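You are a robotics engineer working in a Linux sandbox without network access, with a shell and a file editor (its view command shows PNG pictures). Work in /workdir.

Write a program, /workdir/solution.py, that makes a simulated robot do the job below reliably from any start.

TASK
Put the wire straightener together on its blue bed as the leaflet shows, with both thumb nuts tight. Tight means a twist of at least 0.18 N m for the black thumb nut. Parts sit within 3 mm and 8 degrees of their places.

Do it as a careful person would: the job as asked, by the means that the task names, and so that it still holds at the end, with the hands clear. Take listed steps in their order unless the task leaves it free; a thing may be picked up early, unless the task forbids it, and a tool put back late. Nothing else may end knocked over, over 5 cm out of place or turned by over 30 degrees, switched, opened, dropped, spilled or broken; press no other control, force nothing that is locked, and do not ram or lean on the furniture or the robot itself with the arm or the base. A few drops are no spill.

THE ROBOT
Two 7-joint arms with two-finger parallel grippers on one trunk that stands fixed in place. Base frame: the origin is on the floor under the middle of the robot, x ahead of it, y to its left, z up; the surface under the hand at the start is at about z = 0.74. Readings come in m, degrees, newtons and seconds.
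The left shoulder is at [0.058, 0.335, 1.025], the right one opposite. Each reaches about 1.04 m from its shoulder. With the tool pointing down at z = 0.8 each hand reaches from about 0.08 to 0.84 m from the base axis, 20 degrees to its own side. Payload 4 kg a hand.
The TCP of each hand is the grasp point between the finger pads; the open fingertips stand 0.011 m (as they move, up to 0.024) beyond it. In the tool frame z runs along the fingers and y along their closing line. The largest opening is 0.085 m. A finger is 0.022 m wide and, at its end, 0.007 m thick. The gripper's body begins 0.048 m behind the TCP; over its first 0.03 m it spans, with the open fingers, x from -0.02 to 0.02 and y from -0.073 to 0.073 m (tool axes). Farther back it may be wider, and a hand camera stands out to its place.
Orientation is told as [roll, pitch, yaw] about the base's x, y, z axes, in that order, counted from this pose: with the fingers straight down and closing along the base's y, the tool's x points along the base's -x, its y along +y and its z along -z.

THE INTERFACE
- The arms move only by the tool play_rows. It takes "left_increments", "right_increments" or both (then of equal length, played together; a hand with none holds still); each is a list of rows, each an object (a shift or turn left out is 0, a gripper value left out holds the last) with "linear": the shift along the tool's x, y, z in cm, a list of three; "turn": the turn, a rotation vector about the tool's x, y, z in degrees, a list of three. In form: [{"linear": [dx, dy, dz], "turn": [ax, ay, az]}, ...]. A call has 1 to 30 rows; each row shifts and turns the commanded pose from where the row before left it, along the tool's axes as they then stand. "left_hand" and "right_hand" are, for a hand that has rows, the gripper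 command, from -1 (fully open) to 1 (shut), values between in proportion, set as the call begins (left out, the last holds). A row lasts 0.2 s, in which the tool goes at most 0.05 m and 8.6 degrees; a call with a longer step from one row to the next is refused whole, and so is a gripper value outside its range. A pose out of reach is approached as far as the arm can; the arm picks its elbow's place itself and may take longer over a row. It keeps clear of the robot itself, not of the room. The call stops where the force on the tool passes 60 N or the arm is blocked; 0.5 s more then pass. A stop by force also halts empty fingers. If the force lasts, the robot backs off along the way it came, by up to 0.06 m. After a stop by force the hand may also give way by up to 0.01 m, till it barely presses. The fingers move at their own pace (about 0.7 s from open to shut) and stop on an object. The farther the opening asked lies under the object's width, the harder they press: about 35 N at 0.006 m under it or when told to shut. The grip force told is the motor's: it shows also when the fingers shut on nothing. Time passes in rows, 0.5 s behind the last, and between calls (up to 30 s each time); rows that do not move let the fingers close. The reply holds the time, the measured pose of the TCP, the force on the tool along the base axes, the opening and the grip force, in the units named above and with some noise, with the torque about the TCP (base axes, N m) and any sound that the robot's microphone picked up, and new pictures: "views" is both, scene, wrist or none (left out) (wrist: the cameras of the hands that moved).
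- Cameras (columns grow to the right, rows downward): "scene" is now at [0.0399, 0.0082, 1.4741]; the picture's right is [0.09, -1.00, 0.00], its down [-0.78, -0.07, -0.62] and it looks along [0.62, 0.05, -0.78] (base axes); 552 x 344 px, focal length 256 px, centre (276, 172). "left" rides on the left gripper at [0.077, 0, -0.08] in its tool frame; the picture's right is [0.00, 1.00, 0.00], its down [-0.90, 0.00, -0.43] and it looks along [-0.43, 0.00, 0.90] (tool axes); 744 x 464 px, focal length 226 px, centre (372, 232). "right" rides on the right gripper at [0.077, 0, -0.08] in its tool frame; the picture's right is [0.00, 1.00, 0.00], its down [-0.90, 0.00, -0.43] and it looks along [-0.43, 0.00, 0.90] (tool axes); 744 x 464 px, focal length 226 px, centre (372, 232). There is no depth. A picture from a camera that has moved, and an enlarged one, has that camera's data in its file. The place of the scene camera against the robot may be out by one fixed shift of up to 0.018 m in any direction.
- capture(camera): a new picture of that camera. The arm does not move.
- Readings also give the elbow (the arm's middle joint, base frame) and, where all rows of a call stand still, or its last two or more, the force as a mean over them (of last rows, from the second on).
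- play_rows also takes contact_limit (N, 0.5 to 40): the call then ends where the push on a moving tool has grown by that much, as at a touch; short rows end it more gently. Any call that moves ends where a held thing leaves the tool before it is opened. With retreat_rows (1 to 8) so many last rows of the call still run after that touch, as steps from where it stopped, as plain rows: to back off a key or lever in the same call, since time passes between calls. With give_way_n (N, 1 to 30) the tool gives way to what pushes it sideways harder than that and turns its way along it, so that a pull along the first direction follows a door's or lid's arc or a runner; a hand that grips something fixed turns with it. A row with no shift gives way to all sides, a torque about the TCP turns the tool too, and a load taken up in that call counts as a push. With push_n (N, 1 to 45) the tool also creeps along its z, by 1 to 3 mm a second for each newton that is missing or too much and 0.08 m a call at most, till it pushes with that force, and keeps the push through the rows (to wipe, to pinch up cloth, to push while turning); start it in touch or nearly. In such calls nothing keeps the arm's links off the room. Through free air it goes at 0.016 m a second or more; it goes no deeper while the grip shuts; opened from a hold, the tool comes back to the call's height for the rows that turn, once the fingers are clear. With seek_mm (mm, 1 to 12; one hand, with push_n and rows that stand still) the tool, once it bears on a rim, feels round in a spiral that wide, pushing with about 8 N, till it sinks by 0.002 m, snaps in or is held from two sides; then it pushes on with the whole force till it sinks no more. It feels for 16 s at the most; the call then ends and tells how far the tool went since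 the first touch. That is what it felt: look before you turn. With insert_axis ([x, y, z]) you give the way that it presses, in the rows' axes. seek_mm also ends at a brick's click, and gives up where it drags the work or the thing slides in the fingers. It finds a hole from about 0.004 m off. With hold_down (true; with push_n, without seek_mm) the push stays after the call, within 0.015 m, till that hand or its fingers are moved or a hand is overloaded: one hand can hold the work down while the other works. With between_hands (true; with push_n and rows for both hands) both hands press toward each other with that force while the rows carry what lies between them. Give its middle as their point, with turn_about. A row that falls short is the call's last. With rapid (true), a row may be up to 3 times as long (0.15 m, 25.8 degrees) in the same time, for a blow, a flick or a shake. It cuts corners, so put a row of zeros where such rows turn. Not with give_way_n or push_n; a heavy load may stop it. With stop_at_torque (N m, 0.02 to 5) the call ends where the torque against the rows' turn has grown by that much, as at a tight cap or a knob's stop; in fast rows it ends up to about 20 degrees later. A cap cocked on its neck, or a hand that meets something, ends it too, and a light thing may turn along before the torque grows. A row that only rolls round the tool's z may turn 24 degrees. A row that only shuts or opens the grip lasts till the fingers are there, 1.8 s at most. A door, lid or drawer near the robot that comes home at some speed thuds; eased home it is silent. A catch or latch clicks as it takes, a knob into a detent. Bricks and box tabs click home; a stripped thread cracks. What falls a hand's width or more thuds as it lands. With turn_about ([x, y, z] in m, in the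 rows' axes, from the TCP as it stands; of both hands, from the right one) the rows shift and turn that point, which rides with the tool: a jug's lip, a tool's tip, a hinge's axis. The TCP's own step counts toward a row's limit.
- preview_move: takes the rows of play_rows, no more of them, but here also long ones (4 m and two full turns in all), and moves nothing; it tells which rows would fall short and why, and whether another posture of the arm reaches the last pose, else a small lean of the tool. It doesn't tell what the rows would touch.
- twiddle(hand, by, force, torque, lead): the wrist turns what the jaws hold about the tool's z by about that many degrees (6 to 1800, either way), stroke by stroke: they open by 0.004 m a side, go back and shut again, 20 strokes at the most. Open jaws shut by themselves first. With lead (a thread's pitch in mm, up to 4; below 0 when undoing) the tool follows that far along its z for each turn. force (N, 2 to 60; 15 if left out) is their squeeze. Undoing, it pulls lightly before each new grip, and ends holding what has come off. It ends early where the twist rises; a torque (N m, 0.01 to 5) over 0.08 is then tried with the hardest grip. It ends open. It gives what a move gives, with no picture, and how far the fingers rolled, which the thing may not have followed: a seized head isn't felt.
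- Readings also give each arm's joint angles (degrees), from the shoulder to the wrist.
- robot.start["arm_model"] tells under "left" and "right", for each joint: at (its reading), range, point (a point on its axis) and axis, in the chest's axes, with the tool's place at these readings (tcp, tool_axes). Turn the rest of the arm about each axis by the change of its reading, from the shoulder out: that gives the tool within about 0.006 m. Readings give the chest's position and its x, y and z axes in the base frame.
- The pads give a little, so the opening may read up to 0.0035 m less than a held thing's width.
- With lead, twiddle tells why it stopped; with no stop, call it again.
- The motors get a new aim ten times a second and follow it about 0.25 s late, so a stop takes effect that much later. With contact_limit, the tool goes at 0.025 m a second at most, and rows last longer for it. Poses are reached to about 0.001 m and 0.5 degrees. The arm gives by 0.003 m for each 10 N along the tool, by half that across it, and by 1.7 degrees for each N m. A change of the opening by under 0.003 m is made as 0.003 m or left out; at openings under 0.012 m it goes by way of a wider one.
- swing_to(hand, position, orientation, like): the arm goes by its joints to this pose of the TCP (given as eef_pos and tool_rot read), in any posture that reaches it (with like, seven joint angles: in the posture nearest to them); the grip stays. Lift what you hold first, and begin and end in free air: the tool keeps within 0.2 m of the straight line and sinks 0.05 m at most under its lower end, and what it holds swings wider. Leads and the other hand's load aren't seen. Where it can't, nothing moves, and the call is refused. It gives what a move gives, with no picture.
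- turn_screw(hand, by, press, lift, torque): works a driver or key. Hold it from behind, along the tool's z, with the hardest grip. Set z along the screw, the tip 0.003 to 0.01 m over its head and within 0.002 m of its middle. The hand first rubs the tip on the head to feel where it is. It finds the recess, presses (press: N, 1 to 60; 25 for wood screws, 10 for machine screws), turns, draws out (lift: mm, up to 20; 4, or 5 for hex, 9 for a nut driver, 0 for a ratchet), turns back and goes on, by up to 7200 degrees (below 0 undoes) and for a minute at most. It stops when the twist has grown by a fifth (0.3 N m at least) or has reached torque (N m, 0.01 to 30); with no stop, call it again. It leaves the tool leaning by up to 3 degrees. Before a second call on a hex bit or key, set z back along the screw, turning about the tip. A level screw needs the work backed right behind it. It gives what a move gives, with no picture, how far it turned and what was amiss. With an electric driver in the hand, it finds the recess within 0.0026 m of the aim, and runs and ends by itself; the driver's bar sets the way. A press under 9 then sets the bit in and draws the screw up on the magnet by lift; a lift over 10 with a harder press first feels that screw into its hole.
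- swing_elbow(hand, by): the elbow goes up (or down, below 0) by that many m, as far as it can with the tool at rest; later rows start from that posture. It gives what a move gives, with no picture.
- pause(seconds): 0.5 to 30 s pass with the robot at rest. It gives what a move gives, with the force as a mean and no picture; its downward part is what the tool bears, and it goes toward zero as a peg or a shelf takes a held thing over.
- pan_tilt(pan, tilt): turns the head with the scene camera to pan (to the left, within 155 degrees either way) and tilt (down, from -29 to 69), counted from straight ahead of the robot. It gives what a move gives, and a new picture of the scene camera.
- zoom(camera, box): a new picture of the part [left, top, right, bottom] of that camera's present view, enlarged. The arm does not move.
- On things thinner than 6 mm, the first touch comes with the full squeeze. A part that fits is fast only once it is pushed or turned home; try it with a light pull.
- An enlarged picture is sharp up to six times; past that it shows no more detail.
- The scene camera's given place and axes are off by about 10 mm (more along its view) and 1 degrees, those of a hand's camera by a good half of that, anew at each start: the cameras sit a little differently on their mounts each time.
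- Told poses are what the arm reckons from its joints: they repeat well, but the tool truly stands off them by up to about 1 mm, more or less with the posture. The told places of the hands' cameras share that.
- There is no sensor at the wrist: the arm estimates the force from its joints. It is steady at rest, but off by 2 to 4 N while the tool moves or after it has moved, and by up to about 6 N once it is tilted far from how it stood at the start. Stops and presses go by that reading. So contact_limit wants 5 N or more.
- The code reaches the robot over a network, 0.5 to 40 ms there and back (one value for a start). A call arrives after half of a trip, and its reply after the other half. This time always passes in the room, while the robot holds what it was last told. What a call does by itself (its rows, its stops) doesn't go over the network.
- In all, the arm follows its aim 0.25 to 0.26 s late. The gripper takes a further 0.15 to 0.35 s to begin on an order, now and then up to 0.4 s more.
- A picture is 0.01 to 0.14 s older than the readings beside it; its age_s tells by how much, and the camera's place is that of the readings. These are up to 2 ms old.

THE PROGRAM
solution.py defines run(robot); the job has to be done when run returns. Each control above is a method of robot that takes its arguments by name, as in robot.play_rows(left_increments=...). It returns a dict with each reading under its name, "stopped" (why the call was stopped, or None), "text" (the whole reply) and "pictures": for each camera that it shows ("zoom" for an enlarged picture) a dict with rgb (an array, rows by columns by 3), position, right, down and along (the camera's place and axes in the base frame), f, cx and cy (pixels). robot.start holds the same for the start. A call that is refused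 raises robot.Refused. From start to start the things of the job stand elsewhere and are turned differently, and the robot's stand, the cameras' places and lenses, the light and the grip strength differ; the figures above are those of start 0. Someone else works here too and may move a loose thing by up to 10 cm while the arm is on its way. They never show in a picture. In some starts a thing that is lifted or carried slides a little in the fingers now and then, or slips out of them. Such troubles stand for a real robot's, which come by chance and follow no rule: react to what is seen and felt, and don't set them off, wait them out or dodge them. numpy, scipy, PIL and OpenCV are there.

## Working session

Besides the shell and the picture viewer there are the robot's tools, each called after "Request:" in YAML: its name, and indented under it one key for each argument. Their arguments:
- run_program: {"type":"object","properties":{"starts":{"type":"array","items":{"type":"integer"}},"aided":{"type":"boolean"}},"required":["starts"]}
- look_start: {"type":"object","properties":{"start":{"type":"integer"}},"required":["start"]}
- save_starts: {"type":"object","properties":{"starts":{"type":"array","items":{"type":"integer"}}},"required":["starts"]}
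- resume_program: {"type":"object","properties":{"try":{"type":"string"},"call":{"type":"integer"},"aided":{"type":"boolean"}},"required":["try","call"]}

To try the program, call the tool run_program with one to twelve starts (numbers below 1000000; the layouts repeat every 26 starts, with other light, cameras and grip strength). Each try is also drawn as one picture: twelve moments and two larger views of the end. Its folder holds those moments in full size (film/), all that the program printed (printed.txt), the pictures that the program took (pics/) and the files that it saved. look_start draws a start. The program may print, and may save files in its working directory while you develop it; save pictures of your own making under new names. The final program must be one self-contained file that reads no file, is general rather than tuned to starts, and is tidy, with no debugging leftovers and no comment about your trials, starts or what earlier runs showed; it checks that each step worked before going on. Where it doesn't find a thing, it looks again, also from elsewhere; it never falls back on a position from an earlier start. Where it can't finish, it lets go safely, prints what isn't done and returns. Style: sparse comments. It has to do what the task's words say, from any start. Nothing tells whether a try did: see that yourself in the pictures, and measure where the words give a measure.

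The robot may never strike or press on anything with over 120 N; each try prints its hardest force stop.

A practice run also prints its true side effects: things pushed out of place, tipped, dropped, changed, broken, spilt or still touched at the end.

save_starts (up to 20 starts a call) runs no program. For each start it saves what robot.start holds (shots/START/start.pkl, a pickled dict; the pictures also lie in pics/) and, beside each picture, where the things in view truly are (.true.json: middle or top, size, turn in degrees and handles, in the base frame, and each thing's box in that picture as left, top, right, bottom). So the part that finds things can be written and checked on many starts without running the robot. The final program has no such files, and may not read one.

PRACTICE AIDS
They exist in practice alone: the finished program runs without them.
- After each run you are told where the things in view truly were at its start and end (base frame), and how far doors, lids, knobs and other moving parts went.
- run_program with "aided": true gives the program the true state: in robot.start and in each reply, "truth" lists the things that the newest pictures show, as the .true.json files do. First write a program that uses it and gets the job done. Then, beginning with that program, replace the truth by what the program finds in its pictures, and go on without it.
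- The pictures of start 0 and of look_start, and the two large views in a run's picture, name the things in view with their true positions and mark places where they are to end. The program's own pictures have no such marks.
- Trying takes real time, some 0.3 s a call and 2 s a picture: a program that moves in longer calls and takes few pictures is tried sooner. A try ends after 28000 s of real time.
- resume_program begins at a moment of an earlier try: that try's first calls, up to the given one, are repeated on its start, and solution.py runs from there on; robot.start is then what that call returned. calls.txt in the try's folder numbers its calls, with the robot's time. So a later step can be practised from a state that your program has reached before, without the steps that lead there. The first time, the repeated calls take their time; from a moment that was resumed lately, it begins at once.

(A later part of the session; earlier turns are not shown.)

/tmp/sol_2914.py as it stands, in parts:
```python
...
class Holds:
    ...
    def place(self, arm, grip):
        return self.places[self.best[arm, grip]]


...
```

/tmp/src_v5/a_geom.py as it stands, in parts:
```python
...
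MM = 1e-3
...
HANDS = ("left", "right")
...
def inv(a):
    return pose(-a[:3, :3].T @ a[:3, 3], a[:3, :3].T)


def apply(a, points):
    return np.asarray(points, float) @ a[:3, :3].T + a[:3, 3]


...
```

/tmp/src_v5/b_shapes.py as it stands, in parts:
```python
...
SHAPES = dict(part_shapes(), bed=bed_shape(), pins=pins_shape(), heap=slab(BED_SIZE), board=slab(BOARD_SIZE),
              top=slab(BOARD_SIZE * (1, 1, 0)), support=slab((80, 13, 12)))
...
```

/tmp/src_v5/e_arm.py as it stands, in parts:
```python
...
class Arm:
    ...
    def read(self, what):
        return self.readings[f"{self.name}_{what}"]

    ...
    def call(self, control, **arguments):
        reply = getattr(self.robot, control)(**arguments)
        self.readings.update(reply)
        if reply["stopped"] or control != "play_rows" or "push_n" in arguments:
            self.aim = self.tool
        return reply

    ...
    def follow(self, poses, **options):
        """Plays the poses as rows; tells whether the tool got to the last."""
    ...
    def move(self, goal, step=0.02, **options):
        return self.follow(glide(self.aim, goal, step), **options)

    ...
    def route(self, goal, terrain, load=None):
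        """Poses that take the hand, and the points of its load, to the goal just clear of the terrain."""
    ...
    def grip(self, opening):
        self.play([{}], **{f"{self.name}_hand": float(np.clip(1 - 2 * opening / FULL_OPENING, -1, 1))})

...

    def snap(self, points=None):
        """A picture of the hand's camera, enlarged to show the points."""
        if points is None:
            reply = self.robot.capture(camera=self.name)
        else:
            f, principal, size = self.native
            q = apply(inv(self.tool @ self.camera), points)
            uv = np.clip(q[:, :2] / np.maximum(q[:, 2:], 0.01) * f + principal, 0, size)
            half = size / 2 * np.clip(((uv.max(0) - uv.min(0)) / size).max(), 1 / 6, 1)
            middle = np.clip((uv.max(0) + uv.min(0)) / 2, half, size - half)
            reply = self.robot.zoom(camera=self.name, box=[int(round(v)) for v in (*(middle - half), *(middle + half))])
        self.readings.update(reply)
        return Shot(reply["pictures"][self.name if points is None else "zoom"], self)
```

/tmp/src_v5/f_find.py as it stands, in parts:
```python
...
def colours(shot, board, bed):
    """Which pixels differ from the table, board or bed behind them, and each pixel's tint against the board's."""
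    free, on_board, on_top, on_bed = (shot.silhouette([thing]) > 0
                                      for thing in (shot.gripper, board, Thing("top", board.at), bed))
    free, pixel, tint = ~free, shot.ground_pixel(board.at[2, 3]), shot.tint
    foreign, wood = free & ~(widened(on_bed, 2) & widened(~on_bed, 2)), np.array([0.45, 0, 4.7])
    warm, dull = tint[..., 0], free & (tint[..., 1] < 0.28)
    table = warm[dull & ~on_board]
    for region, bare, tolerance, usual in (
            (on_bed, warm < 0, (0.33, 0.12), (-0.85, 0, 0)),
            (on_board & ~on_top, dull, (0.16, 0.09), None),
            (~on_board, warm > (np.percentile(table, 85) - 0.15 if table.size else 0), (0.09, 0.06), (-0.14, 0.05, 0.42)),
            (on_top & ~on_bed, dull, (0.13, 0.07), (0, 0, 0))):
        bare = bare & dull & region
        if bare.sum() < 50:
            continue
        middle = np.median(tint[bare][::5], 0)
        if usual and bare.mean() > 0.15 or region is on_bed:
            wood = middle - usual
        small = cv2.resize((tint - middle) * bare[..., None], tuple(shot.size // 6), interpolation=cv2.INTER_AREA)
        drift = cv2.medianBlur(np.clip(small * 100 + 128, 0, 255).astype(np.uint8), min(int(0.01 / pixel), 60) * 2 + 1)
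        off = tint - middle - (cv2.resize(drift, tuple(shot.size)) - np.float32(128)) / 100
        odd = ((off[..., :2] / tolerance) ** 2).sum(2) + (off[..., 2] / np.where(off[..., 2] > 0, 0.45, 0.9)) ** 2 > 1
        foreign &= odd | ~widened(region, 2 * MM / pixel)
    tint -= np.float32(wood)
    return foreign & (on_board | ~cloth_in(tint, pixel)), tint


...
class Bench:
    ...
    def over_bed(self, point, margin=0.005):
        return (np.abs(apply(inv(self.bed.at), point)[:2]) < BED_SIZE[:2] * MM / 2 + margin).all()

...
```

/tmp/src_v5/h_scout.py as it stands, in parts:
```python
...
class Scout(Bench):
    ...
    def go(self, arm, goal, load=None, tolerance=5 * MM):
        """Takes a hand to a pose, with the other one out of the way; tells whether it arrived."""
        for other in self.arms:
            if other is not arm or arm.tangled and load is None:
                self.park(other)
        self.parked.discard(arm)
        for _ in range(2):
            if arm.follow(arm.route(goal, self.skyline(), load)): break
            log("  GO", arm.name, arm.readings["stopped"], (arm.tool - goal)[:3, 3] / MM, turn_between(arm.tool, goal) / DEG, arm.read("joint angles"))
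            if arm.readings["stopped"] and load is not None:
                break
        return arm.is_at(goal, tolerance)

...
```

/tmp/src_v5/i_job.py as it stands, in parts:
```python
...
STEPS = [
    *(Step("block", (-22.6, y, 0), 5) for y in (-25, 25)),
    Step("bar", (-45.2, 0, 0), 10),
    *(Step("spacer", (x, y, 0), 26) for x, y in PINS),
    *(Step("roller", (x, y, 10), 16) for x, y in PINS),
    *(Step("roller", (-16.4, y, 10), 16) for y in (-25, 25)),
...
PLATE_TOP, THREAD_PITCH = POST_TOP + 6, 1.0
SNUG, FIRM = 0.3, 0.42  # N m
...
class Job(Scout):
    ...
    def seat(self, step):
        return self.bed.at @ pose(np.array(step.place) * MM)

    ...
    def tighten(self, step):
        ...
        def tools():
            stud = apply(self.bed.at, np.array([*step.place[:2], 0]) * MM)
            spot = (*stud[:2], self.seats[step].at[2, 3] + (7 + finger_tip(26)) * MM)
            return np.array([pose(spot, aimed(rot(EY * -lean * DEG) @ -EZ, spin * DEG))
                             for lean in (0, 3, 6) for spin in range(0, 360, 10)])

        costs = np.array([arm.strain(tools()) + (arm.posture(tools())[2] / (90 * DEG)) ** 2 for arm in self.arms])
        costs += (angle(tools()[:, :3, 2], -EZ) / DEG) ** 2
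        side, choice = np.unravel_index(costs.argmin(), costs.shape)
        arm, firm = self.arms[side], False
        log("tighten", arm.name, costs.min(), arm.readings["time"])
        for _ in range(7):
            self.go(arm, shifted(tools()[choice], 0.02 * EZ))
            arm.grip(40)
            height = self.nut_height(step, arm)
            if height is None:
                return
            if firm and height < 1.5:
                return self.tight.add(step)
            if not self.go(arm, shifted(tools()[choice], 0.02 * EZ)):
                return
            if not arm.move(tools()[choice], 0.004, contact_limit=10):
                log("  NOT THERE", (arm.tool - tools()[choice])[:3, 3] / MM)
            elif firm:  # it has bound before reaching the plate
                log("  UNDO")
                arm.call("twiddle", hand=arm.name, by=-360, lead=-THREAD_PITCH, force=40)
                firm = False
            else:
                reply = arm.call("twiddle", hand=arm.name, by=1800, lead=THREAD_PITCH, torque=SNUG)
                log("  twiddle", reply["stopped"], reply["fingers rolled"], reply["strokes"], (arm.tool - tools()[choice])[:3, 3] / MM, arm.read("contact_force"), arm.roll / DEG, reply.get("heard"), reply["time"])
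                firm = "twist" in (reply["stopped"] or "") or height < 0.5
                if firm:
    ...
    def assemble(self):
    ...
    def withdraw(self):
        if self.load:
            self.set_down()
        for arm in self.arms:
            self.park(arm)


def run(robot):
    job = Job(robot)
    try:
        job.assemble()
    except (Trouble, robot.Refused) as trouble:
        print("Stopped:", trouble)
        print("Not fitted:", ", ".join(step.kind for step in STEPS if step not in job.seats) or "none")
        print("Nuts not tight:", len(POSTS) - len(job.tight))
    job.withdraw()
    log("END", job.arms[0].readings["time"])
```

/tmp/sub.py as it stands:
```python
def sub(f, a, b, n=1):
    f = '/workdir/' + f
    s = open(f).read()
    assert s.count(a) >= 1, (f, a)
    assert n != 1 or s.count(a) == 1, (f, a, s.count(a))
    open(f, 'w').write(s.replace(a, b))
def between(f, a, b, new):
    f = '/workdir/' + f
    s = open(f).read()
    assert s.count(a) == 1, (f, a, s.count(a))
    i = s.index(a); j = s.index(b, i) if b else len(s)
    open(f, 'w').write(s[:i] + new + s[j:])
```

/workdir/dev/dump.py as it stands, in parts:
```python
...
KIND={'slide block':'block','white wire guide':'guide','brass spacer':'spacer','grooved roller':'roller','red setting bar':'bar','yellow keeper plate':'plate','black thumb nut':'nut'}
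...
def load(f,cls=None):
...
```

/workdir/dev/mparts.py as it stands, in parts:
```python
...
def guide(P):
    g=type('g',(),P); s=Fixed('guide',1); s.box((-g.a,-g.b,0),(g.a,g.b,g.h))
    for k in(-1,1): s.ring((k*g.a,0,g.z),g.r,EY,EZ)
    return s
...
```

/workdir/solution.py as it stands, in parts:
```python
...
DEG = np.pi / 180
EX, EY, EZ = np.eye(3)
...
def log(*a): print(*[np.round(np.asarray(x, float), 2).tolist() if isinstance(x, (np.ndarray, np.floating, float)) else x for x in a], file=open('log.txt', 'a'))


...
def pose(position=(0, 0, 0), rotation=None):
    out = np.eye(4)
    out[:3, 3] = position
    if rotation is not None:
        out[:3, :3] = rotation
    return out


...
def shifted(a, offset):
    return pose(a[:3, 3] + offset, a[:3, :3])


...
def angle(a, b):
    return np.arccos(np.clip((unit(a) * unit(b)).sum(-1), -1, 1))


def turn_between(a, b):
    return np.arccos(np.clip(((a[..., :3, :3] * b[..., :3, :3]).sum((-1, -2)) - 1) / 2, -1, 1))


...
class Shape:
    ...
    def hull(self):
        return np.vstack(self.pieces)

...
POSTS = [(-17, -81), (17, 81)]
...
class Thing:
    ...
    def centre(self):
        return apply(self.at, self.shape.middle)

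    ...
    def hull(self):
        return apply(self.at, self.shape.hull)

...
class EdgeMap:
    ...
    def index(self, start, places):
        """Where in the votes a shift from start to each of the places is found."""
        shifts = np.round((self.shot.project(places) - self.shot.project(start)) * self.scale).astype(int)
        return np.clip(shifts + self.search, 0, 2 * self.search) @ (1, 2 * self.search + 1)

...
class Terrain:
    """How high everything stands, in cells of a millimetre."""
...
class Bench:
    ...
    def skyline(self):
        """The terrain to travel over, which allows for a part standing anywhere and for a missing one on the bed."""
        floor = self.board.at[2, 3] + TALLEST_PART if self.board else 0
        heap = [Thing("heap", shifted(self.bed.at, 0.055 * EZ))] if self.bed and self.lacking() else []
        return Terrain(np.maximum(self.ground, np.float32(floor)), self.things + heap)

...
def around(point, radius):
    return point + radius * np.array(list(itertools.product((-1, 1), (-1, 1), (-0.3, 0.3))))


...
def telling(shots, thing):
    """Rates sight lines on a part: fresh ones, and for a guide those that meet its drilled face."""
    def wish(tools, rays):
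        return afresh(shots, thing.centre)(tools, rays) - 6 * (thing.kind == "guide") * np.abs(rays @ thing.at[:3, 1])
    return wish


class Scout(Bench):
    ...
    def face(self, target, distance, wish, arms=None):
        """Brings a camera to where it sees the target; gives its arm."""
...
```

```bash
cd /workdir && cat dev/dump.py | head -70; cat /tmp/py; python3 - <<'E'
import pickle,glob
f=sorted(glob.glob('runs/029_start1/*hand.pk'))[3]
d=pickle.load(open(f,'rb'))
print(d.keys()); 
for t in d['shots'][0]['truth']: print(t)
E
cat /tmp/st.py
```

```text
from off import *
KIND={'slide block':'block','white wire guide':'guide','brass spacer':'spacer','grooved roller':'roller','red setting bar':'bar','yellow keeper plate':'plate','black thumb nut':'nut'}
def mk(d):
    t=Thing(d[0],d[1],tumbled=d[2]); t.certainty=d[3]; return t
def load(f,cls=None):
    d=pickle.load(open(f,'rb'))
    B=Bench(); B.bed=Thing('bed',d['bed']); B.board=Thing('board',d['board']); B.ground[:]=B.board.hull[:,2].min()
    B.loose=[mk(t) for t in d['loose']]; B.seats={STEPS[i]:mk(t) for i,t in d['seats']}
    shots=[]
    for e in d.get('shots',()):
        s=shot_of(e,fake_arm(e)); s.truth=e['truth']; shots.append(s)
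    return B,shots,d
#!/bin/bash
PYTHONPATH=/workdir/dev:$PYTHONPATH exec python3 "$@"
dict_keys(['bed', 'board', 'loose', 'seats', 'shots', 'held', 'width', 'thing'])
{'name': 'slide block', 'centre': [0.682, 0.035, 0.788], 'size': [0.02, 0.036, 0.026], 'yaw': -89.0, 'tilt': 0, 'foot_top_z': [0.775, 0.801]}
{'name': 'white wire guide', 'centre': [0.558, -0.101, 0.773], 'size': [0.012, 0.02, 0.03], 'yaw': -145.0, 'tilt': 0, 'foot_top_z': [0.758, 0.788]}
{'name': 'slide block', 'centre': [0.682, 0.085, 0.788], 'size': [0.02, 0.036, 0.026], 'yaw': -90.0, 'tilt': 0, 'foot_top_z': [0.775, 0.801]}
{'name': 'white wire guide', 'centre': [0.63, -0.286, 0.773], 'size': [0.012, 0.02, 0.03], 'yaw': 39.0, 'tilt': 0, 'foot_top_z': [0.758, 0.788]}
{'name': 'brass spacer', 'centre': [0.722, 0.01, 0.811], 'size': [0.016, 0.016, 0.01], 'yaw': 95.0, 'tilt': 0, 'foot_top_z': [0.806, 0.816]}
{'name': 'brass spacer', 'centre': [0.732, 0.452, 0.763], 'size': [0.016, 0.016, 0.01], 'yaw': 44.0, 'tilt': 0, 'foot_top_z': [0.758, 0.768]}
{'name': 'brass spacer', 'centre': [0.772, 0.453, 0.763], 'size': [0.016, 0.016, 0.01], 'yaw': 9.0, 'tilt': 0, 'foot_top_z': [0.758, 0.768]}
{'name': 'grooved roller', 'centre': [0.799, 0.223, 0.765], 'size': [0.032, 0.032, 0.014], 'yaw': -9.0, 'tilt': 0, 'foot_top_z': [0.758, 0.772]}
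{'name': 'grooved roller', 'centre': [0.587, 0.223, 0.765], 'size': [0.032, 0.032, 0.014], 'yaw': 16.0, 'tilt': 0, 'foot_top_z': [0.758, 0.772]}
{'name': 'grooved roller', 'centre': [0.714, 0.311, 0.765], 'size': [0.032, 0.032, 0.014], 'yaw': -72.0, 'tilt': 0, 'foot_top_z': [0.758, 0.772]}
{'name': 'grooved roller', 'centre': [0.741, 0.38, 0.765], 'size': [0.032, 0.032, 0.014], 'yaw': 122.0, 'tilt': 0, 'foot_top_z': [0.758, 0.772]}
{'name': 'grooved roller', 'centre': [0.66, 0.465, 0.765], 'size': [0.032, 0.032, 0.014], 'yaw': 175.0, 'tilt': 0, 'foot_top_z': [0.758, 0.772]}
{'name': 'red setting bar', 'centre': [0.659, 0.06, 0.788], 'size': [0.08, 0.007, 0.026], 'yaw': -90.0, 'tilt': 0, 'foot_top_z': [0.775, 0.801]}
{'name': 'yellow keeper plate', 'centre': [0.8, -0.23, 0.773], 'size': [0.188, 0.056, 0.006], 'yaw': -90.0, 'tilt': 0, 'foot_top_z': [0.77, 0.776]}
{'name': 'black thumb nut', 'centre': [0.735, -0.232, 0.766], 'size': [0.026, 0.026, 0.016], 'yaw': -65.0, 'tilt': 0, 'foot_top_z': [0.758, 0.774]}
{'name': 'black thumb nut', 'centre': [0.672, -0.273, 0.766], 'size': [0.026, 0.026, 0.016], 'yaw': 129.0, 'tilt': 0, 'foot_top_z': [0.758, 0.774]}
import re,sys,glob,numpy as np
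rows=[]
for r in sorted(sum([glob.glob(a) for a in sys.argv[1:]],[])):
    cur=None
    for l in open(r+'/log.txt'):
        v=lambda k=0: np.array(eval(re.findall(r'\[[^\]]*\]',l)[k]))
        m=re.match(r'(block|bar|spacer|roller|guide|plate|nut) \(',l)
        if m: cur=dict(run=r[5:],kind=m.group(1),arm='left' if ' left ' in l else 'right',lean=float(l.split()[-1]))
        elif cur is None: continue
        elif l.startswith('  in hand'): cur['hand']=v(); cur['hrot']=v(1)
        elif l.startswith('  bed') and 'short' not in cur: cur['bed']=v()
        elif l.startswith('  short') and 'short' not in cur: cur['short']=v(); cur['F']=v(1); rows.append(cur)
        elif l.startswith('  SEEK') and 'seek' not in cur: cur['seek']=v()
        elif l.startswith('  seated') and 'seated' not in cur: cur['seated']=v()
for c in rows: print(c['run'],c['kind'].ljust(6),c['arm'].ljust(5),int(c['lean']),'hand',c['hand'],'bed',c['bed'][:2],'short',c['short'],'SEEK '+str(c['seek']) if 'seek' in c else '')
for a in ('left','right'):
    s=[c for c in rows if c['arm']==a]
    print(a,len(s),'seeks',sum('seek' in c for c in s),'short',np.mean([c['short'] for c in s if 'seek' not in c],0).round(2),'bed',np.mean([c['bed'] for c in s],0).round(2),np.std([c['bed'] for c in s],0).round(2),'seek',np.median([c['seek'] for c in s if 'seek' in c],0))
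```

```bash
cd /workdir && python3 /tmp/st.py 'runs/029_*' 'runs/028_*' | cut -c1-170 | grep -E "SEEK|^left|^right"; cat > /tmp/b1.py <<'E'
from dump import *
import glob,re
# truth of the held part at hover against the truth of its seat (from the bed's true place)
for r in sorted(glob.glob('runs/028_*')+glob.glob('runs/029_*')):
    out=[]
    fs=sorted(glob.glob(r+'/*hand.pk'))
    if not fs: continue
    bed=None
    for f in fs:
        d=pickle.load(open(f,'rb')); e=d['shots'][0]
        tool=e['told']@inv(e['bracket']); at=tool@d['held']; kind=d['thing'][0]
        c=apply(at,SHAPES[kind].middle)
        ts=[t for t in e['truth'] or [] if KIND.get(t['name'])==kind]
        if not ts: continue
        t=min(ts,key=lambda t:np.linalg.norm(np.array(t['centre'])-c))
        out.append((e['hand'],(np.array(t['centre'])-c)/MM))
    b=d['bed'][:3,3]/MM
    print(r,'bed est',b.round(1),*[f"{h} n={sum(o[0]==h for o in out)} true-told {np.median([o[1] for o in out if o[0]==h],0).round(1)}" for h in HANDS if any(o[0]==h for o in out)])
E
/tmp/py /tmp/b1.py
```

```text
028_start1 block  left  0 hand [ 0.42 -0.73 -0.03] bed [-0.26  0.06] short [ 1.85 -1.16  4.5 ] SEEK [ 1.85  1.44 -0.6 ]
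028_start1 bar    right 9 hand [-0.31  1.06 -0.01] bed [-0.49 -0.02] short [ 1.29 -0.34  4.47] SEEK [-0.11 -1.24 -0.43]
028_start1 spacer right 30 hand [-0.59  0.01  0.  ] bed [0.01 0.15] short [-0.08 -0.13 23.78] SEEK [-1.18 -1.03 -1.22]
028_start1 guide  right 0 hand [-0.28  0.59 -0.01] bed [-0.22 -0.6 ] short [-0.21 -0.03  7.83] SEEK [-1.71 -0.33 -0.17]
028_start10 spacer left  0 hand [0.58 0.18 0.03] bed [0.22 0.41] short [-0.26 -1.56  2.68] SEEK [ 0.04 -0.66  1.38]
028_start10 guide  left  0 hand [-0.39 -0.03  0.02] bed [ 0.07 -0.02] short [ 0.31 -0.63  7.04] SEEK [-1.59 -0.23 -0.36]
028_start2 bar    right 0 hand [-0.61 -0.02 -0.01] bed [ 0.36 -0.09] short [0.67 1.16 8.65] SEEK [-0.73 -1.04 -1.45]
028_start2 spacer left  0 hand [-0.46 -0.34 -0.01] bed [0.08 0.23] short [ 0.08 -0.11 24.49] SEEK [-0.92  0.49 -0.91]
028_start2 guide  right 0 hand [-1.19 -0.13 -0.02] bed [ 0.39 -0.05] short [-0.03 -0.07  8.4 ] SEEK [-1.33  0.13 -0.4 ]
028_start2 nut    right 0 hand [-0.98 -0.37 -0.05] bed [0.26 0.19] short [0.52 0.6  4.68] SEEK [-0.38  2.7  -0.32]
028_start2 nut    right 9 hand [ 0.3  -0.38 -0.05] bed [ 0.72 -0.19] short [-0.65 -0.08  3.46] SEEK [-1.45  0.22 -0.04]
028_start7 bar    right 0 hand [ 0.07 -0.35 -0.01] bed [-0.31 -0.02] short [ 0.44 -0.39  4.27] SEEK [-1.86 -0.69 -0.33]
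028_start7 spacer left  10 hand [-1.4  -0.08 -0.01] bed [ 0.1  -0.13] short [-5.200e-01  1.000e-02  1.765e+01] SEEK [-1.42  0.51 -1.15]
028_start7 spacer left  0 hand [-0.3  -0.01 -0.  ] bed [0.16 0.07] short [-1.000e-02 -8.000e-02  2.477e+01] SEEK [-1.31  0.32 -0.63]
028_start7 roller left  0 hand [-0.41 -0.12  0.03] bed [0.05 0.05] short [ 0.92 -0.86 15.65] SEEK [-1.38  0.24 -0.55]
028_start7 roller left  0 hand [-0.63 -0.04 -0.03] bed [1.51 0.13] short [-0.32  0.05 14.57] SEEK [-1.02  0.25 -0.63]
028_start7 roller left  10 hand [-0.93 -0.06 -0.07] bed [ 0.17 -0.19] short [ 0.58 -0.39 15.92] SEEK [-3.72  1.21 -0.48]
028_start8 spacer right 10 hand [-1.48 -0.21  0.  ] bed [-0.18  0.65] short [ 0.14  0.09 25.95] SEEK [-1.06  0.09  0.95]
028_start8 spacer left  0 hand [-1.09  0.22 -0.03] bed [-0.11  0.53] short [ 0.26 -0.05 22.42] SEEK [-0.74  0.65 -0.78]
028_start8 guide  right 0 hand [-1.18  0.02 -0.01] bed [-0.24  0.08] short [0.58 0.61 8.09] SEEK [-2.02  0.81 -0.91]
028_start8 plate  right 0 hand [-0.13 -0.4  -0.  ] bed [0.09 0.26] short [ 1.54  0.28 16.59] SEEK [-0.56 -1.02  0.49]
028_start8 nut    right 0 hand [-1.46 -0.34  0.01] bed [-0.46  0.53] short [ 0.13 -0.43  4.78] SEEK [-0.17  1.27  0.18]
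028_start9 bar    right 0 hand [ 2.83 -0.15 -2.72] bed [-0.36 -0.2 ] short [0.29 0.06 7.47] SEEK [1.79 2.06 2.17]
028_start9 spacer left  0 hand [-1.19  0.12 -0.01] bed [0.13 0.02] short [ 0.73 -0.54 26.18] SEEK [-1.57 -0.34 -0.02]
028_start9 roller left  0 hand [-0.02  0.12  0.04] bed [ 0.03 -0.33] short [-0.73  0.36 15.13] SEEK [-0.93  0.36  0.43]
028_start9 guide  left  0 hand [-0.86 -0.11 -0.01] bed [0.01 0.33] short [-0.57  0.21  8.57] SEEK [-1.07  0.21 -0.03]
028_start9 nut    left  29 hand [-0.43  0.42 -0.01] bed [-0.08  0.18] short [-0.09  0.02  6.55] SEEK [-2.79 -3.38  6.05]
028_start9 nut    left  0 hand [-0.91  0.1   0.03] bed [0.5  0.03] short [-0.07 -0.32  3.75] SEEK [-1.37  1.68 -0.55]
029_start1 bar    right 9 hand [-1.12  1.12 -0.01] bed [0.07 0.02] short [ 0.65 -0.76  4.34] SEEK [-0.65 -1.76 -0.66]
029_start1 spacer right 30 hand [-0.24  0.89 -1.67] bed [-0.49  0.17] short [ 0.54 -0.78 26.54] SEEK [-0.26 -1.18  0.84]
029_start1 spacer left  0 hand [ 2.81 -0.11 -0.15] bed [0.49 0.02] short [-0.42 -0.17 23.86] SEEK [-1.52  0.23 -1.14]
029_start1 roller left  10 hand [ 0.01 -0.42 -0.01] bed [-0.21 -0.07] short [ 0.67  0.4  14.4 ] SEEK [-0.63  0.6  -0.2 ]
029_start1 guide  right 0 hand [-0.15  0.3  -0.02] bed [-0.21 -0.14] short [ 0.02 -0.38  7.77] SEEK [-1.68 -1.18 -0.43]
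029_start1 nut    right 0 hand [-0.69  0.99  0.03] bed [ 0.01 -0.08] short [ 0.06 -0.46  5.31] SEEK [-1.14 -1.26  0.31]
029_start10 bar    right 10 hand [ 0.93 -0.03 -0.  ] bed [-0.12  0.05] short [0.49 0.55 2.51] SEEK [-0.71 -0.15  2.51]
029_start10 guide  right 0 hand [ 2.96 -0.08 -0.35] bed [ 0.04 -0.29] short [-0.27 -0.35 10.58] SEEK [2.03 0.05 1.68]
029_start8 bar    left  30 hand [ 0.78 -0.26 -0.  ] bed [ 0.41 -0.01] short [ 0.06 -0.08  5.12] SEEK [-0.14  0.32  0.62]
029_start8 nut    right 0 hand [-1.71 -0.49  0.02] bed [0.18 0.39] short [-0.37 -0.21  4.5 ] SEEK [-1.17  1.69 -0.4 ]
left 98 seeks 18 short [ 0.08 -0.   -0.06] bed [ 0.01  0.04 -0.  ] [0.36 0.27 0.06] seek [-1.19   0.32  -0.515]
right 41 seeks 20 short [0.18 0.2  0.68] bed [-0.13 -0.    0.  ] [0.35 0.28 0.04] seek [-0.895 -0.24  -0.245]
runs/028_start1 bed est [705.7  60.9 775. ] left n=10 true-told [0.9 0.7 0.2] right n=3 true-told [-0.9 -1.6  0.9]
runs/028_start10 bed est [704.1  60.9 774.5] left n=13 true-told [-0.8 -0.5  0.4] right n=3 true-told [1.1 0.4 1.1]
runs/028_start2 bed est [605.3  59.9 775.1] left n=11 true-told [0.1 0.  0.1] right n=6 true-told [-0.4  0.9  1. ]
runs/028_start7 bed est [655.  -39.1 774.8] left n=10 true-told [-1.  -0.2  0.8] right n=6 true-told [0.4 0.1 1.2]
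runs/028_start8 bed est [655.4 -40.8 775.2]
runs/028_start9 bed est [655.2  60.6 775. ] left n=13 true-told [-0.9 -0.1  0.6] right n=5 true-told [0.7 0.9 0.3]
runs/029_start1 bed est [706.2  60.7 775.4] left n=10 true-told [1.4 0.8 0.2] right n=7 true-told [-0.6 -1.8 -0.4]
runs/029_start10 bed est [704.5  59.7 774.4] left n=13 true-told [-0.4 -0.6  0.3] right n=7 true-told [ 0.7  1.1 -0.2]
runs/029_start8 bed est [655.6 -40.8 775.2] left n=1 true-told [ 0.9  0.  -0.6] right n=3 true-told [-1.1  1.5 -1.2]
```

```bash
cd /workdir && cat /tmp/sub.py && python3 - <<'E'
exec(open('/tmp/sub.py').read())
sub('src/h_scout.py','''            if arm.follow(arm.route(goal, self.skyline(), load)): break
            log("  GO", arm.name, arm.readings["stopped"], (arm.tool - goal)[:3, 3] / MM, turn_between(arm.tool, goal) / DEG, arm.read("joint angles"))
            if arm.readings["stopped"] and load is not None:
                break
''','''            there = arm.follow(arm.route(goal, self.skyline(), load))
            log("  GO", arm.name, arm.readings["stopped"], (arm.tool - goal)[:3, 3] / MM, turn_between(arm.tool, goal) / DEG, arm.read("joint angles")) if not there else None
            if there or arm.readings["stopped"] and load is not None:
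                break
''')
between('src/i_job.py','''            elif firm:  # it has bound''','''            arm.grip(40)
            arm.move(shifted(arm.aim, 0.02 * EZ))''','''@@''') if 0 else None
s=open('src/i_job.py').read()
a=s.index('            if not arm.move(tools()[choice], 0.004, contact_limit=10):')
b=s.index('            arm.grip(40)\n            arm.move(shifted(arm.aim, 0.02 * EZ))')
s=s[:a]+'''            if arm.move(tools()[choice], 0.004, contact_limit=10):
                if firm:  # it has bound before reaching the plate
                    arm.twiddle(-360, lead=-THREAD_PITCH, force=40)
                    firm = False
                elif arm.twiddle(1800, lead=THREAD_PITCH, torque=SNUG) or height < 0.5:
                    firm = arm.twiddle(300, torque=FIRM) or arm.twiddle(300, torque=SNUG) or height < 0.5
'''+s[b:]
open('src/i_job.py','w').write(s)
sub('src/e_arm.py','''    def snap(self, points=None):''','''    def twiddle(self, by, **options):
        """Turns what lies between the fingers; tells whether it came to resist with the torque asked for."""
        reply = self.call("twiddle", hand=self.name, by=by, **options)
        log("  twiddle", by, options, reply["stopped"], reply["fingers rolled"], reply["strokes"], reply.get("heard"), reply["time"])
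        return "twist" in (reply["stopped"] or "")

    def snap(self, points=None):''')
E
cat > final.sh <<'E'
#!/bin/bash
cd /workdir; cat src/[a-y]_*.py | grep -vE '^\s*(def )?log\(' > solution.py; python3 -c "import ast;ast.parse(open('solution.py').read())"; grep -n "log(" solution.py; wc -l solution.py
E
chmod +x final.sh; ./final.sh; python3 -m pyflakes solution.py; python3 -m pycodestyle --max-line-length=120 solution.py; awk 'length>120{print FILENAME": "FNR": "length}' solution.py; grep -h "twiddle" runs/0*/log.txt | grep -oE "twiddle [A-Za-z ]+" | sort | uniq -c
```

```text
def sub(f, a, b, n=1):
    f = '/workdir/' + f
    s = open(f).read()
    assert s.count(a) >= 1, (f, a)
    assert n != 1 or s.count(a) == 1, (f, a, s.count(a))
    open(f, 'w').write(s.replace(a, b))
def between(f, a, b, new):
    f = '/workdir/' + f
    s = open(f).read()
    assert s.count(a) == 1, (f, a, s.count(a))
    i = s.index(a); j = s.index(b, i) if b else len(s)
    open(f, 'w').write(s[:i] + new + s[j:])
392:        self.tone = cv2.GaussianBlur(np.log(self.rgb.astype(np.float32) + 16), (0, 0), 0.8)
2041 solution.py
solution.py: 601: 121
solution.py: 897: 126
solution.py: 917: 122
solution.py: 1064: 125
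solution.py: 1226: 124
solution.py: 1263: 127
solution.py: 1376: 121
solution.py: 1706: 121
solution.py: 1710: 121
solution.py: 1727: 126
solution.py: 1845: 121
solution.py: 1879: 131
solution.py: 1969: 123
     52 twiddle None 
     30 twiddle the twist at the wrist rose to the torque asked for 
python3.13: No module named pyflakes
python3.13: No module named pycodestyle
```

```bash
cd /workdir && awk 'length>120{print FNR": "$0}' solution.py; python3 - <<'E'
import ast,collections,re
src=open('solution.py').read(); t=ast.parse(src)
uses=collections.Counter()
for n in ast.walk(t):
    if isinstance(n,ast.Name) and isinstance(n.ctx,ast.Load): uses[n.id]+=1
    if isinstance(n,ast.Attribute) and isinstance(n.ctx,ast.Load): uses[n.attr]+=1
for n in ast.walk(t):
    if isinstance(n,(ast.FunctionDef,ast.ClassDef)) and not uses[n.name] and not n.name.startswith('__'): print('unused def',n.name)
    if isinstance(n,ast.Attribute) and isinstance(n.ctx,ast.Store) and not uses[n.attr]: print('unused attr',n.attr)
    if isinstance(n,ast.FunctionDef):
        loads={m.id for m in ast.walk(n) if isinstance(m,ast.Name) and isinstance(m.ctx,ast.Load)}
        for m in ast.walk(n):
            if isinstance(m,ast.Name) and isinstance(m.ctx,ast.Store) and m.id not in loads and m.id!='_': print('unused local',n.name,m.id)
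        for a in n.args.args:
            if a.arg not in loads and a.arg!='self': print('unused arg',n.name,a.arg)
for n in t.body:
    if isinstance(n,ast.Assign):
        for m in ast.walk(n.targets[0]):
            if isinstance(m,ast.Name) and not uses[m.id]: print('unused const',m.id)
E
```

```text
601:     contour = max(cv2.findContours(blue, cv2.RETR_EXTERNAL, cv2.CHAIN_APPROX_NONE)[0], key=cv2.contourArea, default=None)
897: HUES = {"block": "grey", "roller": "grey", "guide": "grey", "nut": "grey", "spacer": "brass", "plate": "yellow", "bar": "red"}
917:             (~on_board, warm > (np.percentile(table, 85) - 0.15 if table.size else 0), (0.09, 0.06), (-0.14, 0.05, 0.42)),
1064:         return Terrain(np.full_like(self.ground, self.board.hull[:, 2].min()), [self.board, self.bed, *self.fitted, *plates])
1226:     "bar": [(0, 7, (0, -40, 0), (0, 40, 26)), (1, 80, (-3.5, 0, 0), (3.5, 0, 26)), (2, 26, (-3.5, -40, 13), (3.5, 40, 13))],
1263:     patch = np.array(list(itertools.product(*(np.linspace(a, b, int(min((b - a) / 0.4, 40)) + 1) for a, b in zip(low, high)))))
1376:     """Level strokes of the shut fingers, with their costs: those that shove a part, and one that drags it by its top."""
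1706:             parts = sorted((thing for thing in self.loose if thing.kind == step.kind), key=lambda thing: thing.centre[1])
1710:                 return sorted(parts, key=lambda thing: (not self.over_bed(thing.centre), abs(parts.index(thing) - rank)))
1727:         while abs(guide.certainty) < 0.2 and len(shots) < 2 and (arm := self.face(guide.centre, 0.18, telling(shots, guide))):
1845:             shot = arrived and arm.snap(around(self.seat(step)[:3, 3] + EZ * step.entry * MM, thing.shape.radius + 0.03))
1879:         return np.hypot(x, y) < 2.2 and z < 1.5 + 2.5 * (step.kind == "nut") and angle(off[:3, 2], EZ) < 5 * DEG and not in_the_way
1969:             trials = [Thing("nut", self.bed.at @ pose(np.array([*step.place[:2], PLATE_TOP + z]) * MM)) for z in range(10)]
unused def run
unused arg wish tools
```

```bash
cd /workdir && python3 - <<'E'
exec(open('/tmp/sub.py').read())
sub('src/c_vision.py','''    contour = max(cv2.findContours(blue, cv2.RETR_EXTERNAL, cv2.CHAIN_APPROX_NONE)[0], key=cv2.contourArea, default=None)
''','''    contours, _ = cv2.findContours(blue, cv2.RETR_EXTERNAL, cv2.CHAIN_APPROX_NONE)
    contour = max(contours, key=cv2.contourArea, default=None)
''')
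sub('src/f_find.py','''HUES = {"block": "grey", "roller": "grey", "guide": "grey", "nut": "grey", "spacer": "brass", "plate": "yellow", "bar": "red"}''',
'''HUES = {"block": "grey", "bar": "red", "spacer": "brass", "roller": "grey", "guide": "grey", "plate": "yellow",
        "nut": "grey"}''')
sub('src/f_find.py','''    table = warm[dull & ~on_board]
''','''    table = warm[dull & ~on_board]
    coldest_table = np.percentile(table, 85) - 0.15 if table.size else 0
''')
sub('src/f_find.py','warm > (np.percentile(table, 85) - 0.15 if table.size else 0),','warm > coldest_table,')
sub('src/f_find.py','''        return Terrain(np.full_like(self.ground, self.board.hull[:, 2].min()), [self.board, self.bed, *self.fitted, *plates])
''','''        table = np.full_like(self.ground, self.board.hull[:, 2].min())
        return Terrain(table, [self.board, self.bed, *self.fitted, *plates])
''')
sub('src/g_plan.py','''(1, 80, (-3.5, 0, 0), (3.5, 0, 26)), (2, 26,''','''(1, 80, (-3.5, 0, 0), (3.5, 0, 26)),
            (2, 26,''')
sub('src/g_plan.py','''    patch = np.array(list(itertools.product(*(np.linspace(a, b, int(min((b - a) / 0.4, 40)) + 1) for a, b in zip(low, high)))))
''','''    steps = [np.linspace(a, b, int(min((b - a) / 0.4, 40)) + 1) for a, b in zip(low, high)]
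    patch = np.array(list(itertools.product(*steps)))
''')
sub('src/g_plan.py','''"""Level strokes of the shut fingers, with their costs: those that shove a part, and one that drags it by its top."""''','''"""Level strokes of the shut fingers, with their costs: some shove a part, and one drags it by its top."""''')
sub('src/i_job.py','''            parts = sorted((thing for thing in self.loose if thing.kind == step.kind), key=lambda thing: thing.centre[1])
''','''            parts = sorted((part for part in self.loose if part.kind == step.kind), key=lambda part: part.centre[1])
''')
sub('src/i_job.py','''key=lambda thing: (not self.over_bed(thing.centre), abs(parts.index(thing) - rank)))''','''key=lambda part: (not self.over_bed(part.centre), abs(parts.index(part) - rank)))''')
sub('src/i_job.py','''        while abs(guide.certainty) < 0.2 and len(shots) < 2 and (arm := self.face(guide.centre, 0.18, telling(shots, guide))):
''','''        while abs(guide.certainty) < 0.2 and len(shots) < 2:
            if not (arm := self.face(guide.centre, 0.18, telling(shots, guide))):
                break
''')
sub('src/i_job.py','''            shot = arrived and arm.snap(around(self.seat(step)[:3, 3] + EZ * step.entry * MM, thing.shape.radius + 0.03))
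''','''            mouth = self.seat(step)[:3, 3] + EZ * step.entry * MM
            shot = arrived and arm.snap(around(mouth, thing.shape.radius + 0.03))
''')
sub('src/i_job.py','''        return np.hypot(x, y) < 2.2 and z < 1.5 + 2.5 * (step.kind == "nut") and angle(off[:3, 2], EZ) < 5 * DEG and not in_the_way
''','''        down = z < 1.5 + 2.5 * (step.kind == "nut") and angle(off[:3, 2], EZ) < 5 * DEG
        return np.hypot(x, y) < 2.2 and down and not in_the_way
''')
sub('src/i_job.py','''            trials = [Thing("nut", self.bed.at @ pose(np.array([*step.place[:2], PLATE_TOP + z]) * MM)) for z in range(10)]
''','''            places = [np.array([*step.place[:2], PLATE_TOP + height]) * MM for height in range(10)]
            trials = [Thing("nut", self.bed.at @ pose(place)) for place in places]
''')
between('src/i_job.py','def run(robot):','    log("END"','''def run(robot):
    job = Job(robot)
    try:
        job.assemble()
    except Exception as trouble:
        print("Stopped:", repr(trouble))
        print("Not fitted:", ", ".join(step.kind for step in STEPS if step not in job.seats) or "none")
        print("Nuts not tight:", len(POSTS) - len(job.tight))
    else:
        print("The straightener is assembled and both nuts are tight.")
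    job.withdraw()
''')
E
./final.sh; awk 'length>120{print FNR": "$0}' solution.py; tail -32 solution.py
```

```text
392:        self.tone = cv2.GaussianBlur(np.log(self.rgb.astype(np.float32) + 16), (0, 0), 0.8)
2054 solution.py
    def assemble(self):
        self.survey()
        attempts = collections.Counter()
        for stage in (STEPS[:-3], STEPS):
            while steps := self.pending(stage) or self.review():
                step = steps[0]
                attempts[step] += 1
                if attempts[step] > 20:
                    raise Trouble(f"a {step.kind} could not be fitted")
                if step in self.seats:
                    self.tighten(step)
                else:
                    self.advance(step, 0.7 * max(attempts[step] - 3, 0))

    def withdraw(self):
        if self.load:
            self.set_down()
        for arm in self.arms:
            self.park(arm)


def run(robot):
    job = Job(robot)
    try:
        job.assemble()
    except Exception as trouble:
        print("Stopped:", repr(trouble))
        print("Not fitted:", ", ".join(step.kind for step in STEPS if step not in job.seats) or "none")
        print("Nuts not tight:", len(POSTS) - len(job.tight))
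    else:
        print("The straightener is assembled and both nuts are tight.")
    job.withdraw()
```

```bash
cd /workdir && ls runs/029_start1 | grep -v "\.pk" ; head -c 1500 runs/029_start1/calls.txt; ls runs/029_start1/pics | head; du -sh runs; df -h /workdir | tail -1
```

```text
calls.txt
film
film.png
ground.npz
log.txt
pics
printed.txt
solution.py
1 3.7 s play_rows
2 5.4 s play_rows
3 5.4 s capture
4 11.3 s play_rows
5 11.3 s zoom
6 17.9 s play_rows
7 17.9 s zoom
8 23.7 s play_rows
9 23.7 s zoom
10 33.2 s play_rows
11 36.1 s play_rows
12 36.1 s zoom
13 43.2 s play_rows
14 43.2 s zoom
15 49.7 s play_rows
16 49.7 s zoom
17 57.9 s play_rows
18 61.3 s play_rows
19 61.3 s zoom
20 67.3 s play_rows
21 67.3 s zoom
22 74.4 s play_rows
23 74.4 s zoom
24 83.5 s play_rows
25 86.8 s play_rows
26 86.8 s zoom
27 94.2 s play_rows
28 94.2 s zoom
29 100.5 s play_rows
30 100.5 s zoom
31 114.4 s play_rows
32 114.4 s capture
33 115.2 s zoom
34 119.6 s zoom
35 122.5 s zoom
36 124.3 s zoom
37 127.4 s zoom
38 133.1 s zoom
39 136.3 s zoom
40 139.9 s zoom
41 144.3 s play_rows
42 144.3 s capture
43 145.7 s zoom
44 148.0 s zoom
45 150.2 s zoom
46 152.4 s zoom
47 156.8 s zoom
48 160.4 s play_rows
49 161.5 s play_rows
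50 164.1 s play_rows
51 164.1 s capture
52 165.6 s zoom
53 166.9 s zoom
54 182.4 s play_rows
55 186.4 s play_rows
56 187.7 s play_rows
57 187.7 s zoom
58 189.3 s play_rows
59 190.9 s play_rows
60 192.6 s play_rows
61 193.8 s play_rows
62 196.1 s play_rows
63 196.1 s zoom
64 197.1 s play_rows
65 198.2 s play_rows
66 198.9 s play_rows
67 200.0 s play_rows
68 201.3 s play_rows
69 201.3 s zoom
70 204.9 s play_rows
71 206.0 s play_rows
72 206.0 s zoom
73 207.5 s play_rows
74 209.1 s play_rows
75 210.8 s play_rows
76 212.2 s play_rows
77 216.3 s play_rows
78 216.4 s zoom
79 217.7 s play_rows
80 219.0 s play_rows
81 219.7 s play_rows
82 221.000_left.json
000_left.png
000_right.json
000_right.png
000_scene.json
000_scene.png
004_right.json
004_right.png
007_zoom.json
007_zoom.png
4.7G	runs
/dev/vda        252G  6.2G   76G   8% /
```

```bash
cd /workdir && ./final.sh >/dev/null; cp -r src /tmp/src_v6; md5sum solution.py
```

```text
161c767ea35141c8248f5a3535c4b690  solution.py
```

Request:
run_program:
  starts: [13,14,15,16]

```text
start 13: the program ran to its end; ended at 1229 s after 384 calls; force stops 0; side effects: none; picture: runs/030_start13/film.png
truly, at the start (base frame, m): slide block middle [0.529, 0.31, 0.771], turned -90.0 degrees; white wire guide middle [0.501, -0.075, 0.773], turned -93.0 degrees; slide block middle [0.527, 0.425, 0.771], turned 106.0 degrees; white wire guide middle [0.452, -0.073, 0.773], turned 128.0 degrees; brass spacer middle [0.743, 0.132, 0.763], turned -90.0 degrees; brass spacer middle [0.574, 0.279, 0.763], turned -14.0 degrees; brass spacer middle [0.576, 0.34, 0.763], turned -11.0 degrees; grooved roller middle [0.735, 0.261, 0.765], turned 111.0 degrees; grooved roller middle [0.653, 0.522, 0.765], turned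 100.0 degrees; grooved roller middle [0.687, 0.469, 0.765], turned 46.0 degrees; grooved roller middle [0.745, 0.353, 0.765], turned -99.0 degrees; grooved roller middle [0.613, 0.469, 0.765], turned -87.0 degrees; red setting bar middle [0.718, 0.054, 0.771], turned 77.0 degrees; yellow keeper plate middle [0.7, -0.18, 0.773], turned -90.0 degrees; black thumb nut middle [0.632, -0.261, 0.766], turned -112.0 degrees; black thumb nut middle [0.569, -0.203, 0.766], turned -147.0 degrees
truly, at the end (base frame, m): slide block middle [0.582, 0.085, 0.788], turned -90.0 degrees; white wire guide middle [0.605, 0.0, 0.79], turned -90.0 degrees; slide block middle [0.582, 0.135, 0.788], turned -90.0 degrees; white wire guide middle [0.605, 0.22, 0.79], turned -90.0 degrees; brass spacer middle [0.622, 0.06, 0.78], turned 31.0 degrees; brass spacer middle [0.622, 0.11, 0.78], turned 68.0 degrees; brass spacer middle [0.622, 0.16, 0.78], turned 21.0 degrees; grooved roller middle [0.622, 0.06, 0.792], turned -7.0 degrees; grooved roller middle [0.622, 0.16, 0.792], turned -78.0 degrees; grooved roller middle [0.623, 0.11, 0.792], turned -91.0 degrees; grooved roller middle [0.589, 0.085, 0.792], turned 2.0 degrees; grooved roller middle [0.589, 0.134, 0.792], turned -86.0 degrees; red setting bar middle [0.56, 0.11, 0.788], turned -90.0 degrees; yellow keeper plate middle [0.606, 0.109, 0.804], turned -90.0 degrees; black thumb nut middle [0.588, 0.029, 0.815], turned 160.0 degrees; black thumb nut middle [0.622, 0.191, 0.815], turned 161.0 degrees
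The straightener is assembled and both nuts are tight.

start 14: the program ran to its end; ended at 3673 s after 982 calls; force stops 0; side effects: none; picture: runs/030_start14/film.png
truly, at the start (base frame, m): slide block middle [0.592, 0.218, 0.771], turned 21.0 degrees; white wire guide middle [0.535, -0.248, 0.773], turned -97.0 degrees; slide block middle [0.579, 0.275, 0.771], turned -90.0 degrees; white wire guide middle [0.566, -0.084, 0.773], turned 51.0 degrees; brass spacer middle [0.728, 0.212, 0.763], turned 157.0 degrees; brass spacer middle [0.732, 0.314, 0.763], turned 50.0 degrees; brass spacer middle [0.72, 0.265, 0.763], turned -124.0 degrees; grooved roller middle [0.786, -0.103, 0.765], turned 156.0 degrees; grooved roller middle [0.683, 0.419, 0.765], turned 22.0 degrees; grooved roller middle [0.778, 0.357, 0.765], turned -57.0 degrees; grooved roller middle [0.775, 0.235, 0.765], turned -90.0 degrees; grooved roller middle [0.612, 0.34, 0.765], turned -165.0 degrees; red setting bar middle [0.67, -0.144, 0.771], turned 173.0 degrees; yellow keeper plate middle [0.75, -0.28, 0.773], turned -90.0 degrees; black thumb nut middle [0.667, -0.296, 0.766], turned 122.0 degrees; black thumb nut middle [0.679, -0.377, 0.766], turned -17.0 degrees
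truly, at the end (base frame, m): white wire guide middle [0.655, 0.12, 0.79], turned 89.0 degrees; white wire guide middle [0.655, -0.1, 0.79], turned 90.0 degrees; grooved roller middle [0.672, -0.04, 0.792], turned 66.0 degrees; grooved roller middle [0.672, 0.06, 0.792], turned -114.0 degrees; grooved roller middle [0.639, 0.036, 0.792], turned -56.0 degrees; grooved roller middle [0.639, -0.014, 0.792], turned -31.0 degrees; grooved roller middle [0.672, 0.01, 0.792], turned -40.0 degrees; red setting bar middle [0.61, 0.01, 0.788], turned -90.0 degrees; yellow keeper plate middle [0.656, 0.01, 0.804], turned 90.0 degrees; black thumb nut middle [0.672, 0.091, 0.815], turned 115.0 degrees; black thumb nut middle [0.638, -0.071, 0.815], turned -7.0 degrees; green cloth middle [0.643, -0.612, 0.759], its own corners [[0.741, -0.692, 0.741], [0.651, -0.553, 0.744], [0.685, -0.521, 0.758], [0.511, -0.714, 0.741]], 31% lying open
The straightener is assembled and both nuts are tight.

start 15: the program ran to its end; ended at 1291 s after 391 calls; force stops 0; side effects: none; picture: runs/030_start15/film.png
truly, at the start (base frame, m): slide block middle [0.52, 0.174, 0.771], turned -157.0 degrees; white wire guide middle [0.514, -0.08, 0.773], turned 117.0 degrees; slide block middle [0.529, 0.225, 0.771], turned -90.0 degrees; white wire guide middle [0.547, -0.416, 0.773], turned -84.0 degrees; brass spacer middle [0.725, 0.069, 0.763], turned -21.0 degrees; brass spacer middle [0.579, 0.283, 0.763], turned 130.0 degrees; brass spacer middle [0.753, 0.293, 0.763], turned -149.0 degrees; grooved roller middle [0.702, 0.021, 0.765], turned -46.0 degrees; grooved roller middle [0.604, 0.237, 0.765], turned -167.0 degrees; grooved roller middle [0.623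, 0.36, 0.765], turned 149.0 degrees; grooved roller middle [0.716, 0.338, 0.765], turned 173.0 degrees; grooved roller middle [0.749, 0.219, 0.765], turned 125.0 degrees; red setting bar middle [0.623, -0.236, 0.771], turned 113.0 degrees; yellow keeper plate middle [0.7, -0.33, 0.773], turned -90.0 degrees; black thumb nut middle [0.555, -0.333, 0.766], turned 26.0 degrees; black thumb nut middle [0.59, -0.466, 0.766], turned -135.0 degrees
truly, at the end (base frame, m): slide block middle [0.582, -0.064, 0.788], turned -90.0 degrees; white wire guide middle [0.605, 0.07, 0.79], turned -90.0 degrees; slide block middle [0.582, -0.014, 0.788], turned -90.0 degrees; brass spacer middle [0.622, -0.09, 0.78], turned 174.0 degrees; brass spacer middle [0.622, -0.039, 0.78], turned -111.0 degrees; brass spacer middle [0.623, 0.01, 0.78], turned -134.0 degrees; grooved roller middle [0.622, -0.09, 0.792], turned -74.0 degrees; grooved roller middle [0.622, -0.04, 0.792], turned -167.0 degrees; grooved roller middle [0.622, 0.01, 0.792], turned 98.0 degrees; grooved roller middle [0.589, -0.014, 0.792], turned 142.0 degrees; grooved roller middle [0.589, -0.064, 0.792], turned 155.0 degrees; red setting bar middle [0.56, -0.04, 0.788], turned 90.0 degrees; yellow keeper plate middle [0.606, -0.041, 0.804], turned 90.0 degrees; black thumb nut middle [0.622, 0.041, 0.815], turned 80.0 degrees; black thumb nut middle [0.588, -0.121, 0.815], turned -158.0 degrees; green cloth middle [0.593, -0.662, 0.759], its own corners [[0.691, -0.742, 0.741], [0.601, -0.603, 0.744], [0.635, -0.571, 0.758], [0.461, -0.764, 0.741]], 31% lying open
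The straightener is assembled and both nuts are tight.

start 16: the program ran to its end; ended at 1487 s after 463 calls; force stops 0; side effects: none; picture: runs/030_start16/film.png
truly, at the start (base frame, m): slide block middle [0.533, 0.222, 0.771], turned -141.0 degrees; white wire guide middle [0.463, -0.07, 0.773], turned 97.0 degrees; slide block middle [0.534, 0.343, 0.771], turned -19.0 degrees; white wire guide middle [0.534, -0.09, 0.773], turned 56.0 degrees; brass spacer middle [0.715, 0.105, 0.763], turned 29.0 degrees; brass spacer middle [0.593, 0.476, 0.763], turned 108.0 degrees; brass spacer middle [0.552, 0.388, 0.763], turned 99.0 degrees; grooved roller middle [0.73, -0.011, 0.765], turned -110.0 degrees; grooved roller middle [0.619, 0.3, 0.765], turned 118.0 degrees; grooved roller middle [0.605, 0.363, 0.765], turned -48.0 degrees; grooved roller middle [0.706, 0.441, 0.765], turned -166.0 degrees; grooved roller middle [0.635, 0.443, 0.765], turned -89.0 degrees; red setting bar middle [0.677, -0.104, 0.771], turned -1.0 degrees; yellow keeper plate middle [0.7, -0.23, 0.773], turned -90.0 degrees; black thumb nut middle [0.833, -0.254, 0.748], turned -125.0 degrees; black thumb nut middle [0.611, -0.214, 0.766], turned 153.0 degrees
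truly, at the end (base frame, m): slide block middle [0.582, 0.036, 0.788], turned -90.0 degrees; white wire guide middle [0.605, 0.17, 0.79], turned -90.0 degrees; slide block middle [0.582, 0.085, 0.788], turned -90.0 degrees; white wire guide middle [0.605, -0.049, 0.79], turned 90.0 degrees; brass spacer middle [0.622, 0.11, 0.78], turned 139.0 degrees; grooved roller middle [0.589, 0.036, 0.792], turned -107.0 degrees; grooved roller middle [0.589, 0.085, 0.792], turned -73.0 degrees; red setting bar middle [0.559, 0.06, 0.788], turned 90.0 degrees; yellow keeper plate middle [0.606, 0.059, 0.804], turned -90.0 degrees; black thumb nut middle [0.622, 0.141, 0.815], turned -4.0 degrees; black thumb nut middle [0.588, -0.021, 0.815], turned -169.0 degrees; green cloth middle [0.593, -0.562, 0.759], its own corners [[0.691, -0.642, 0.741], [0.601, -0.503, 0.744], [0.635, -0.471, 0.758], [0.461, -0.664, 0.741]], 31% lying open
The straightener is assembled and both nuts are tight.
```

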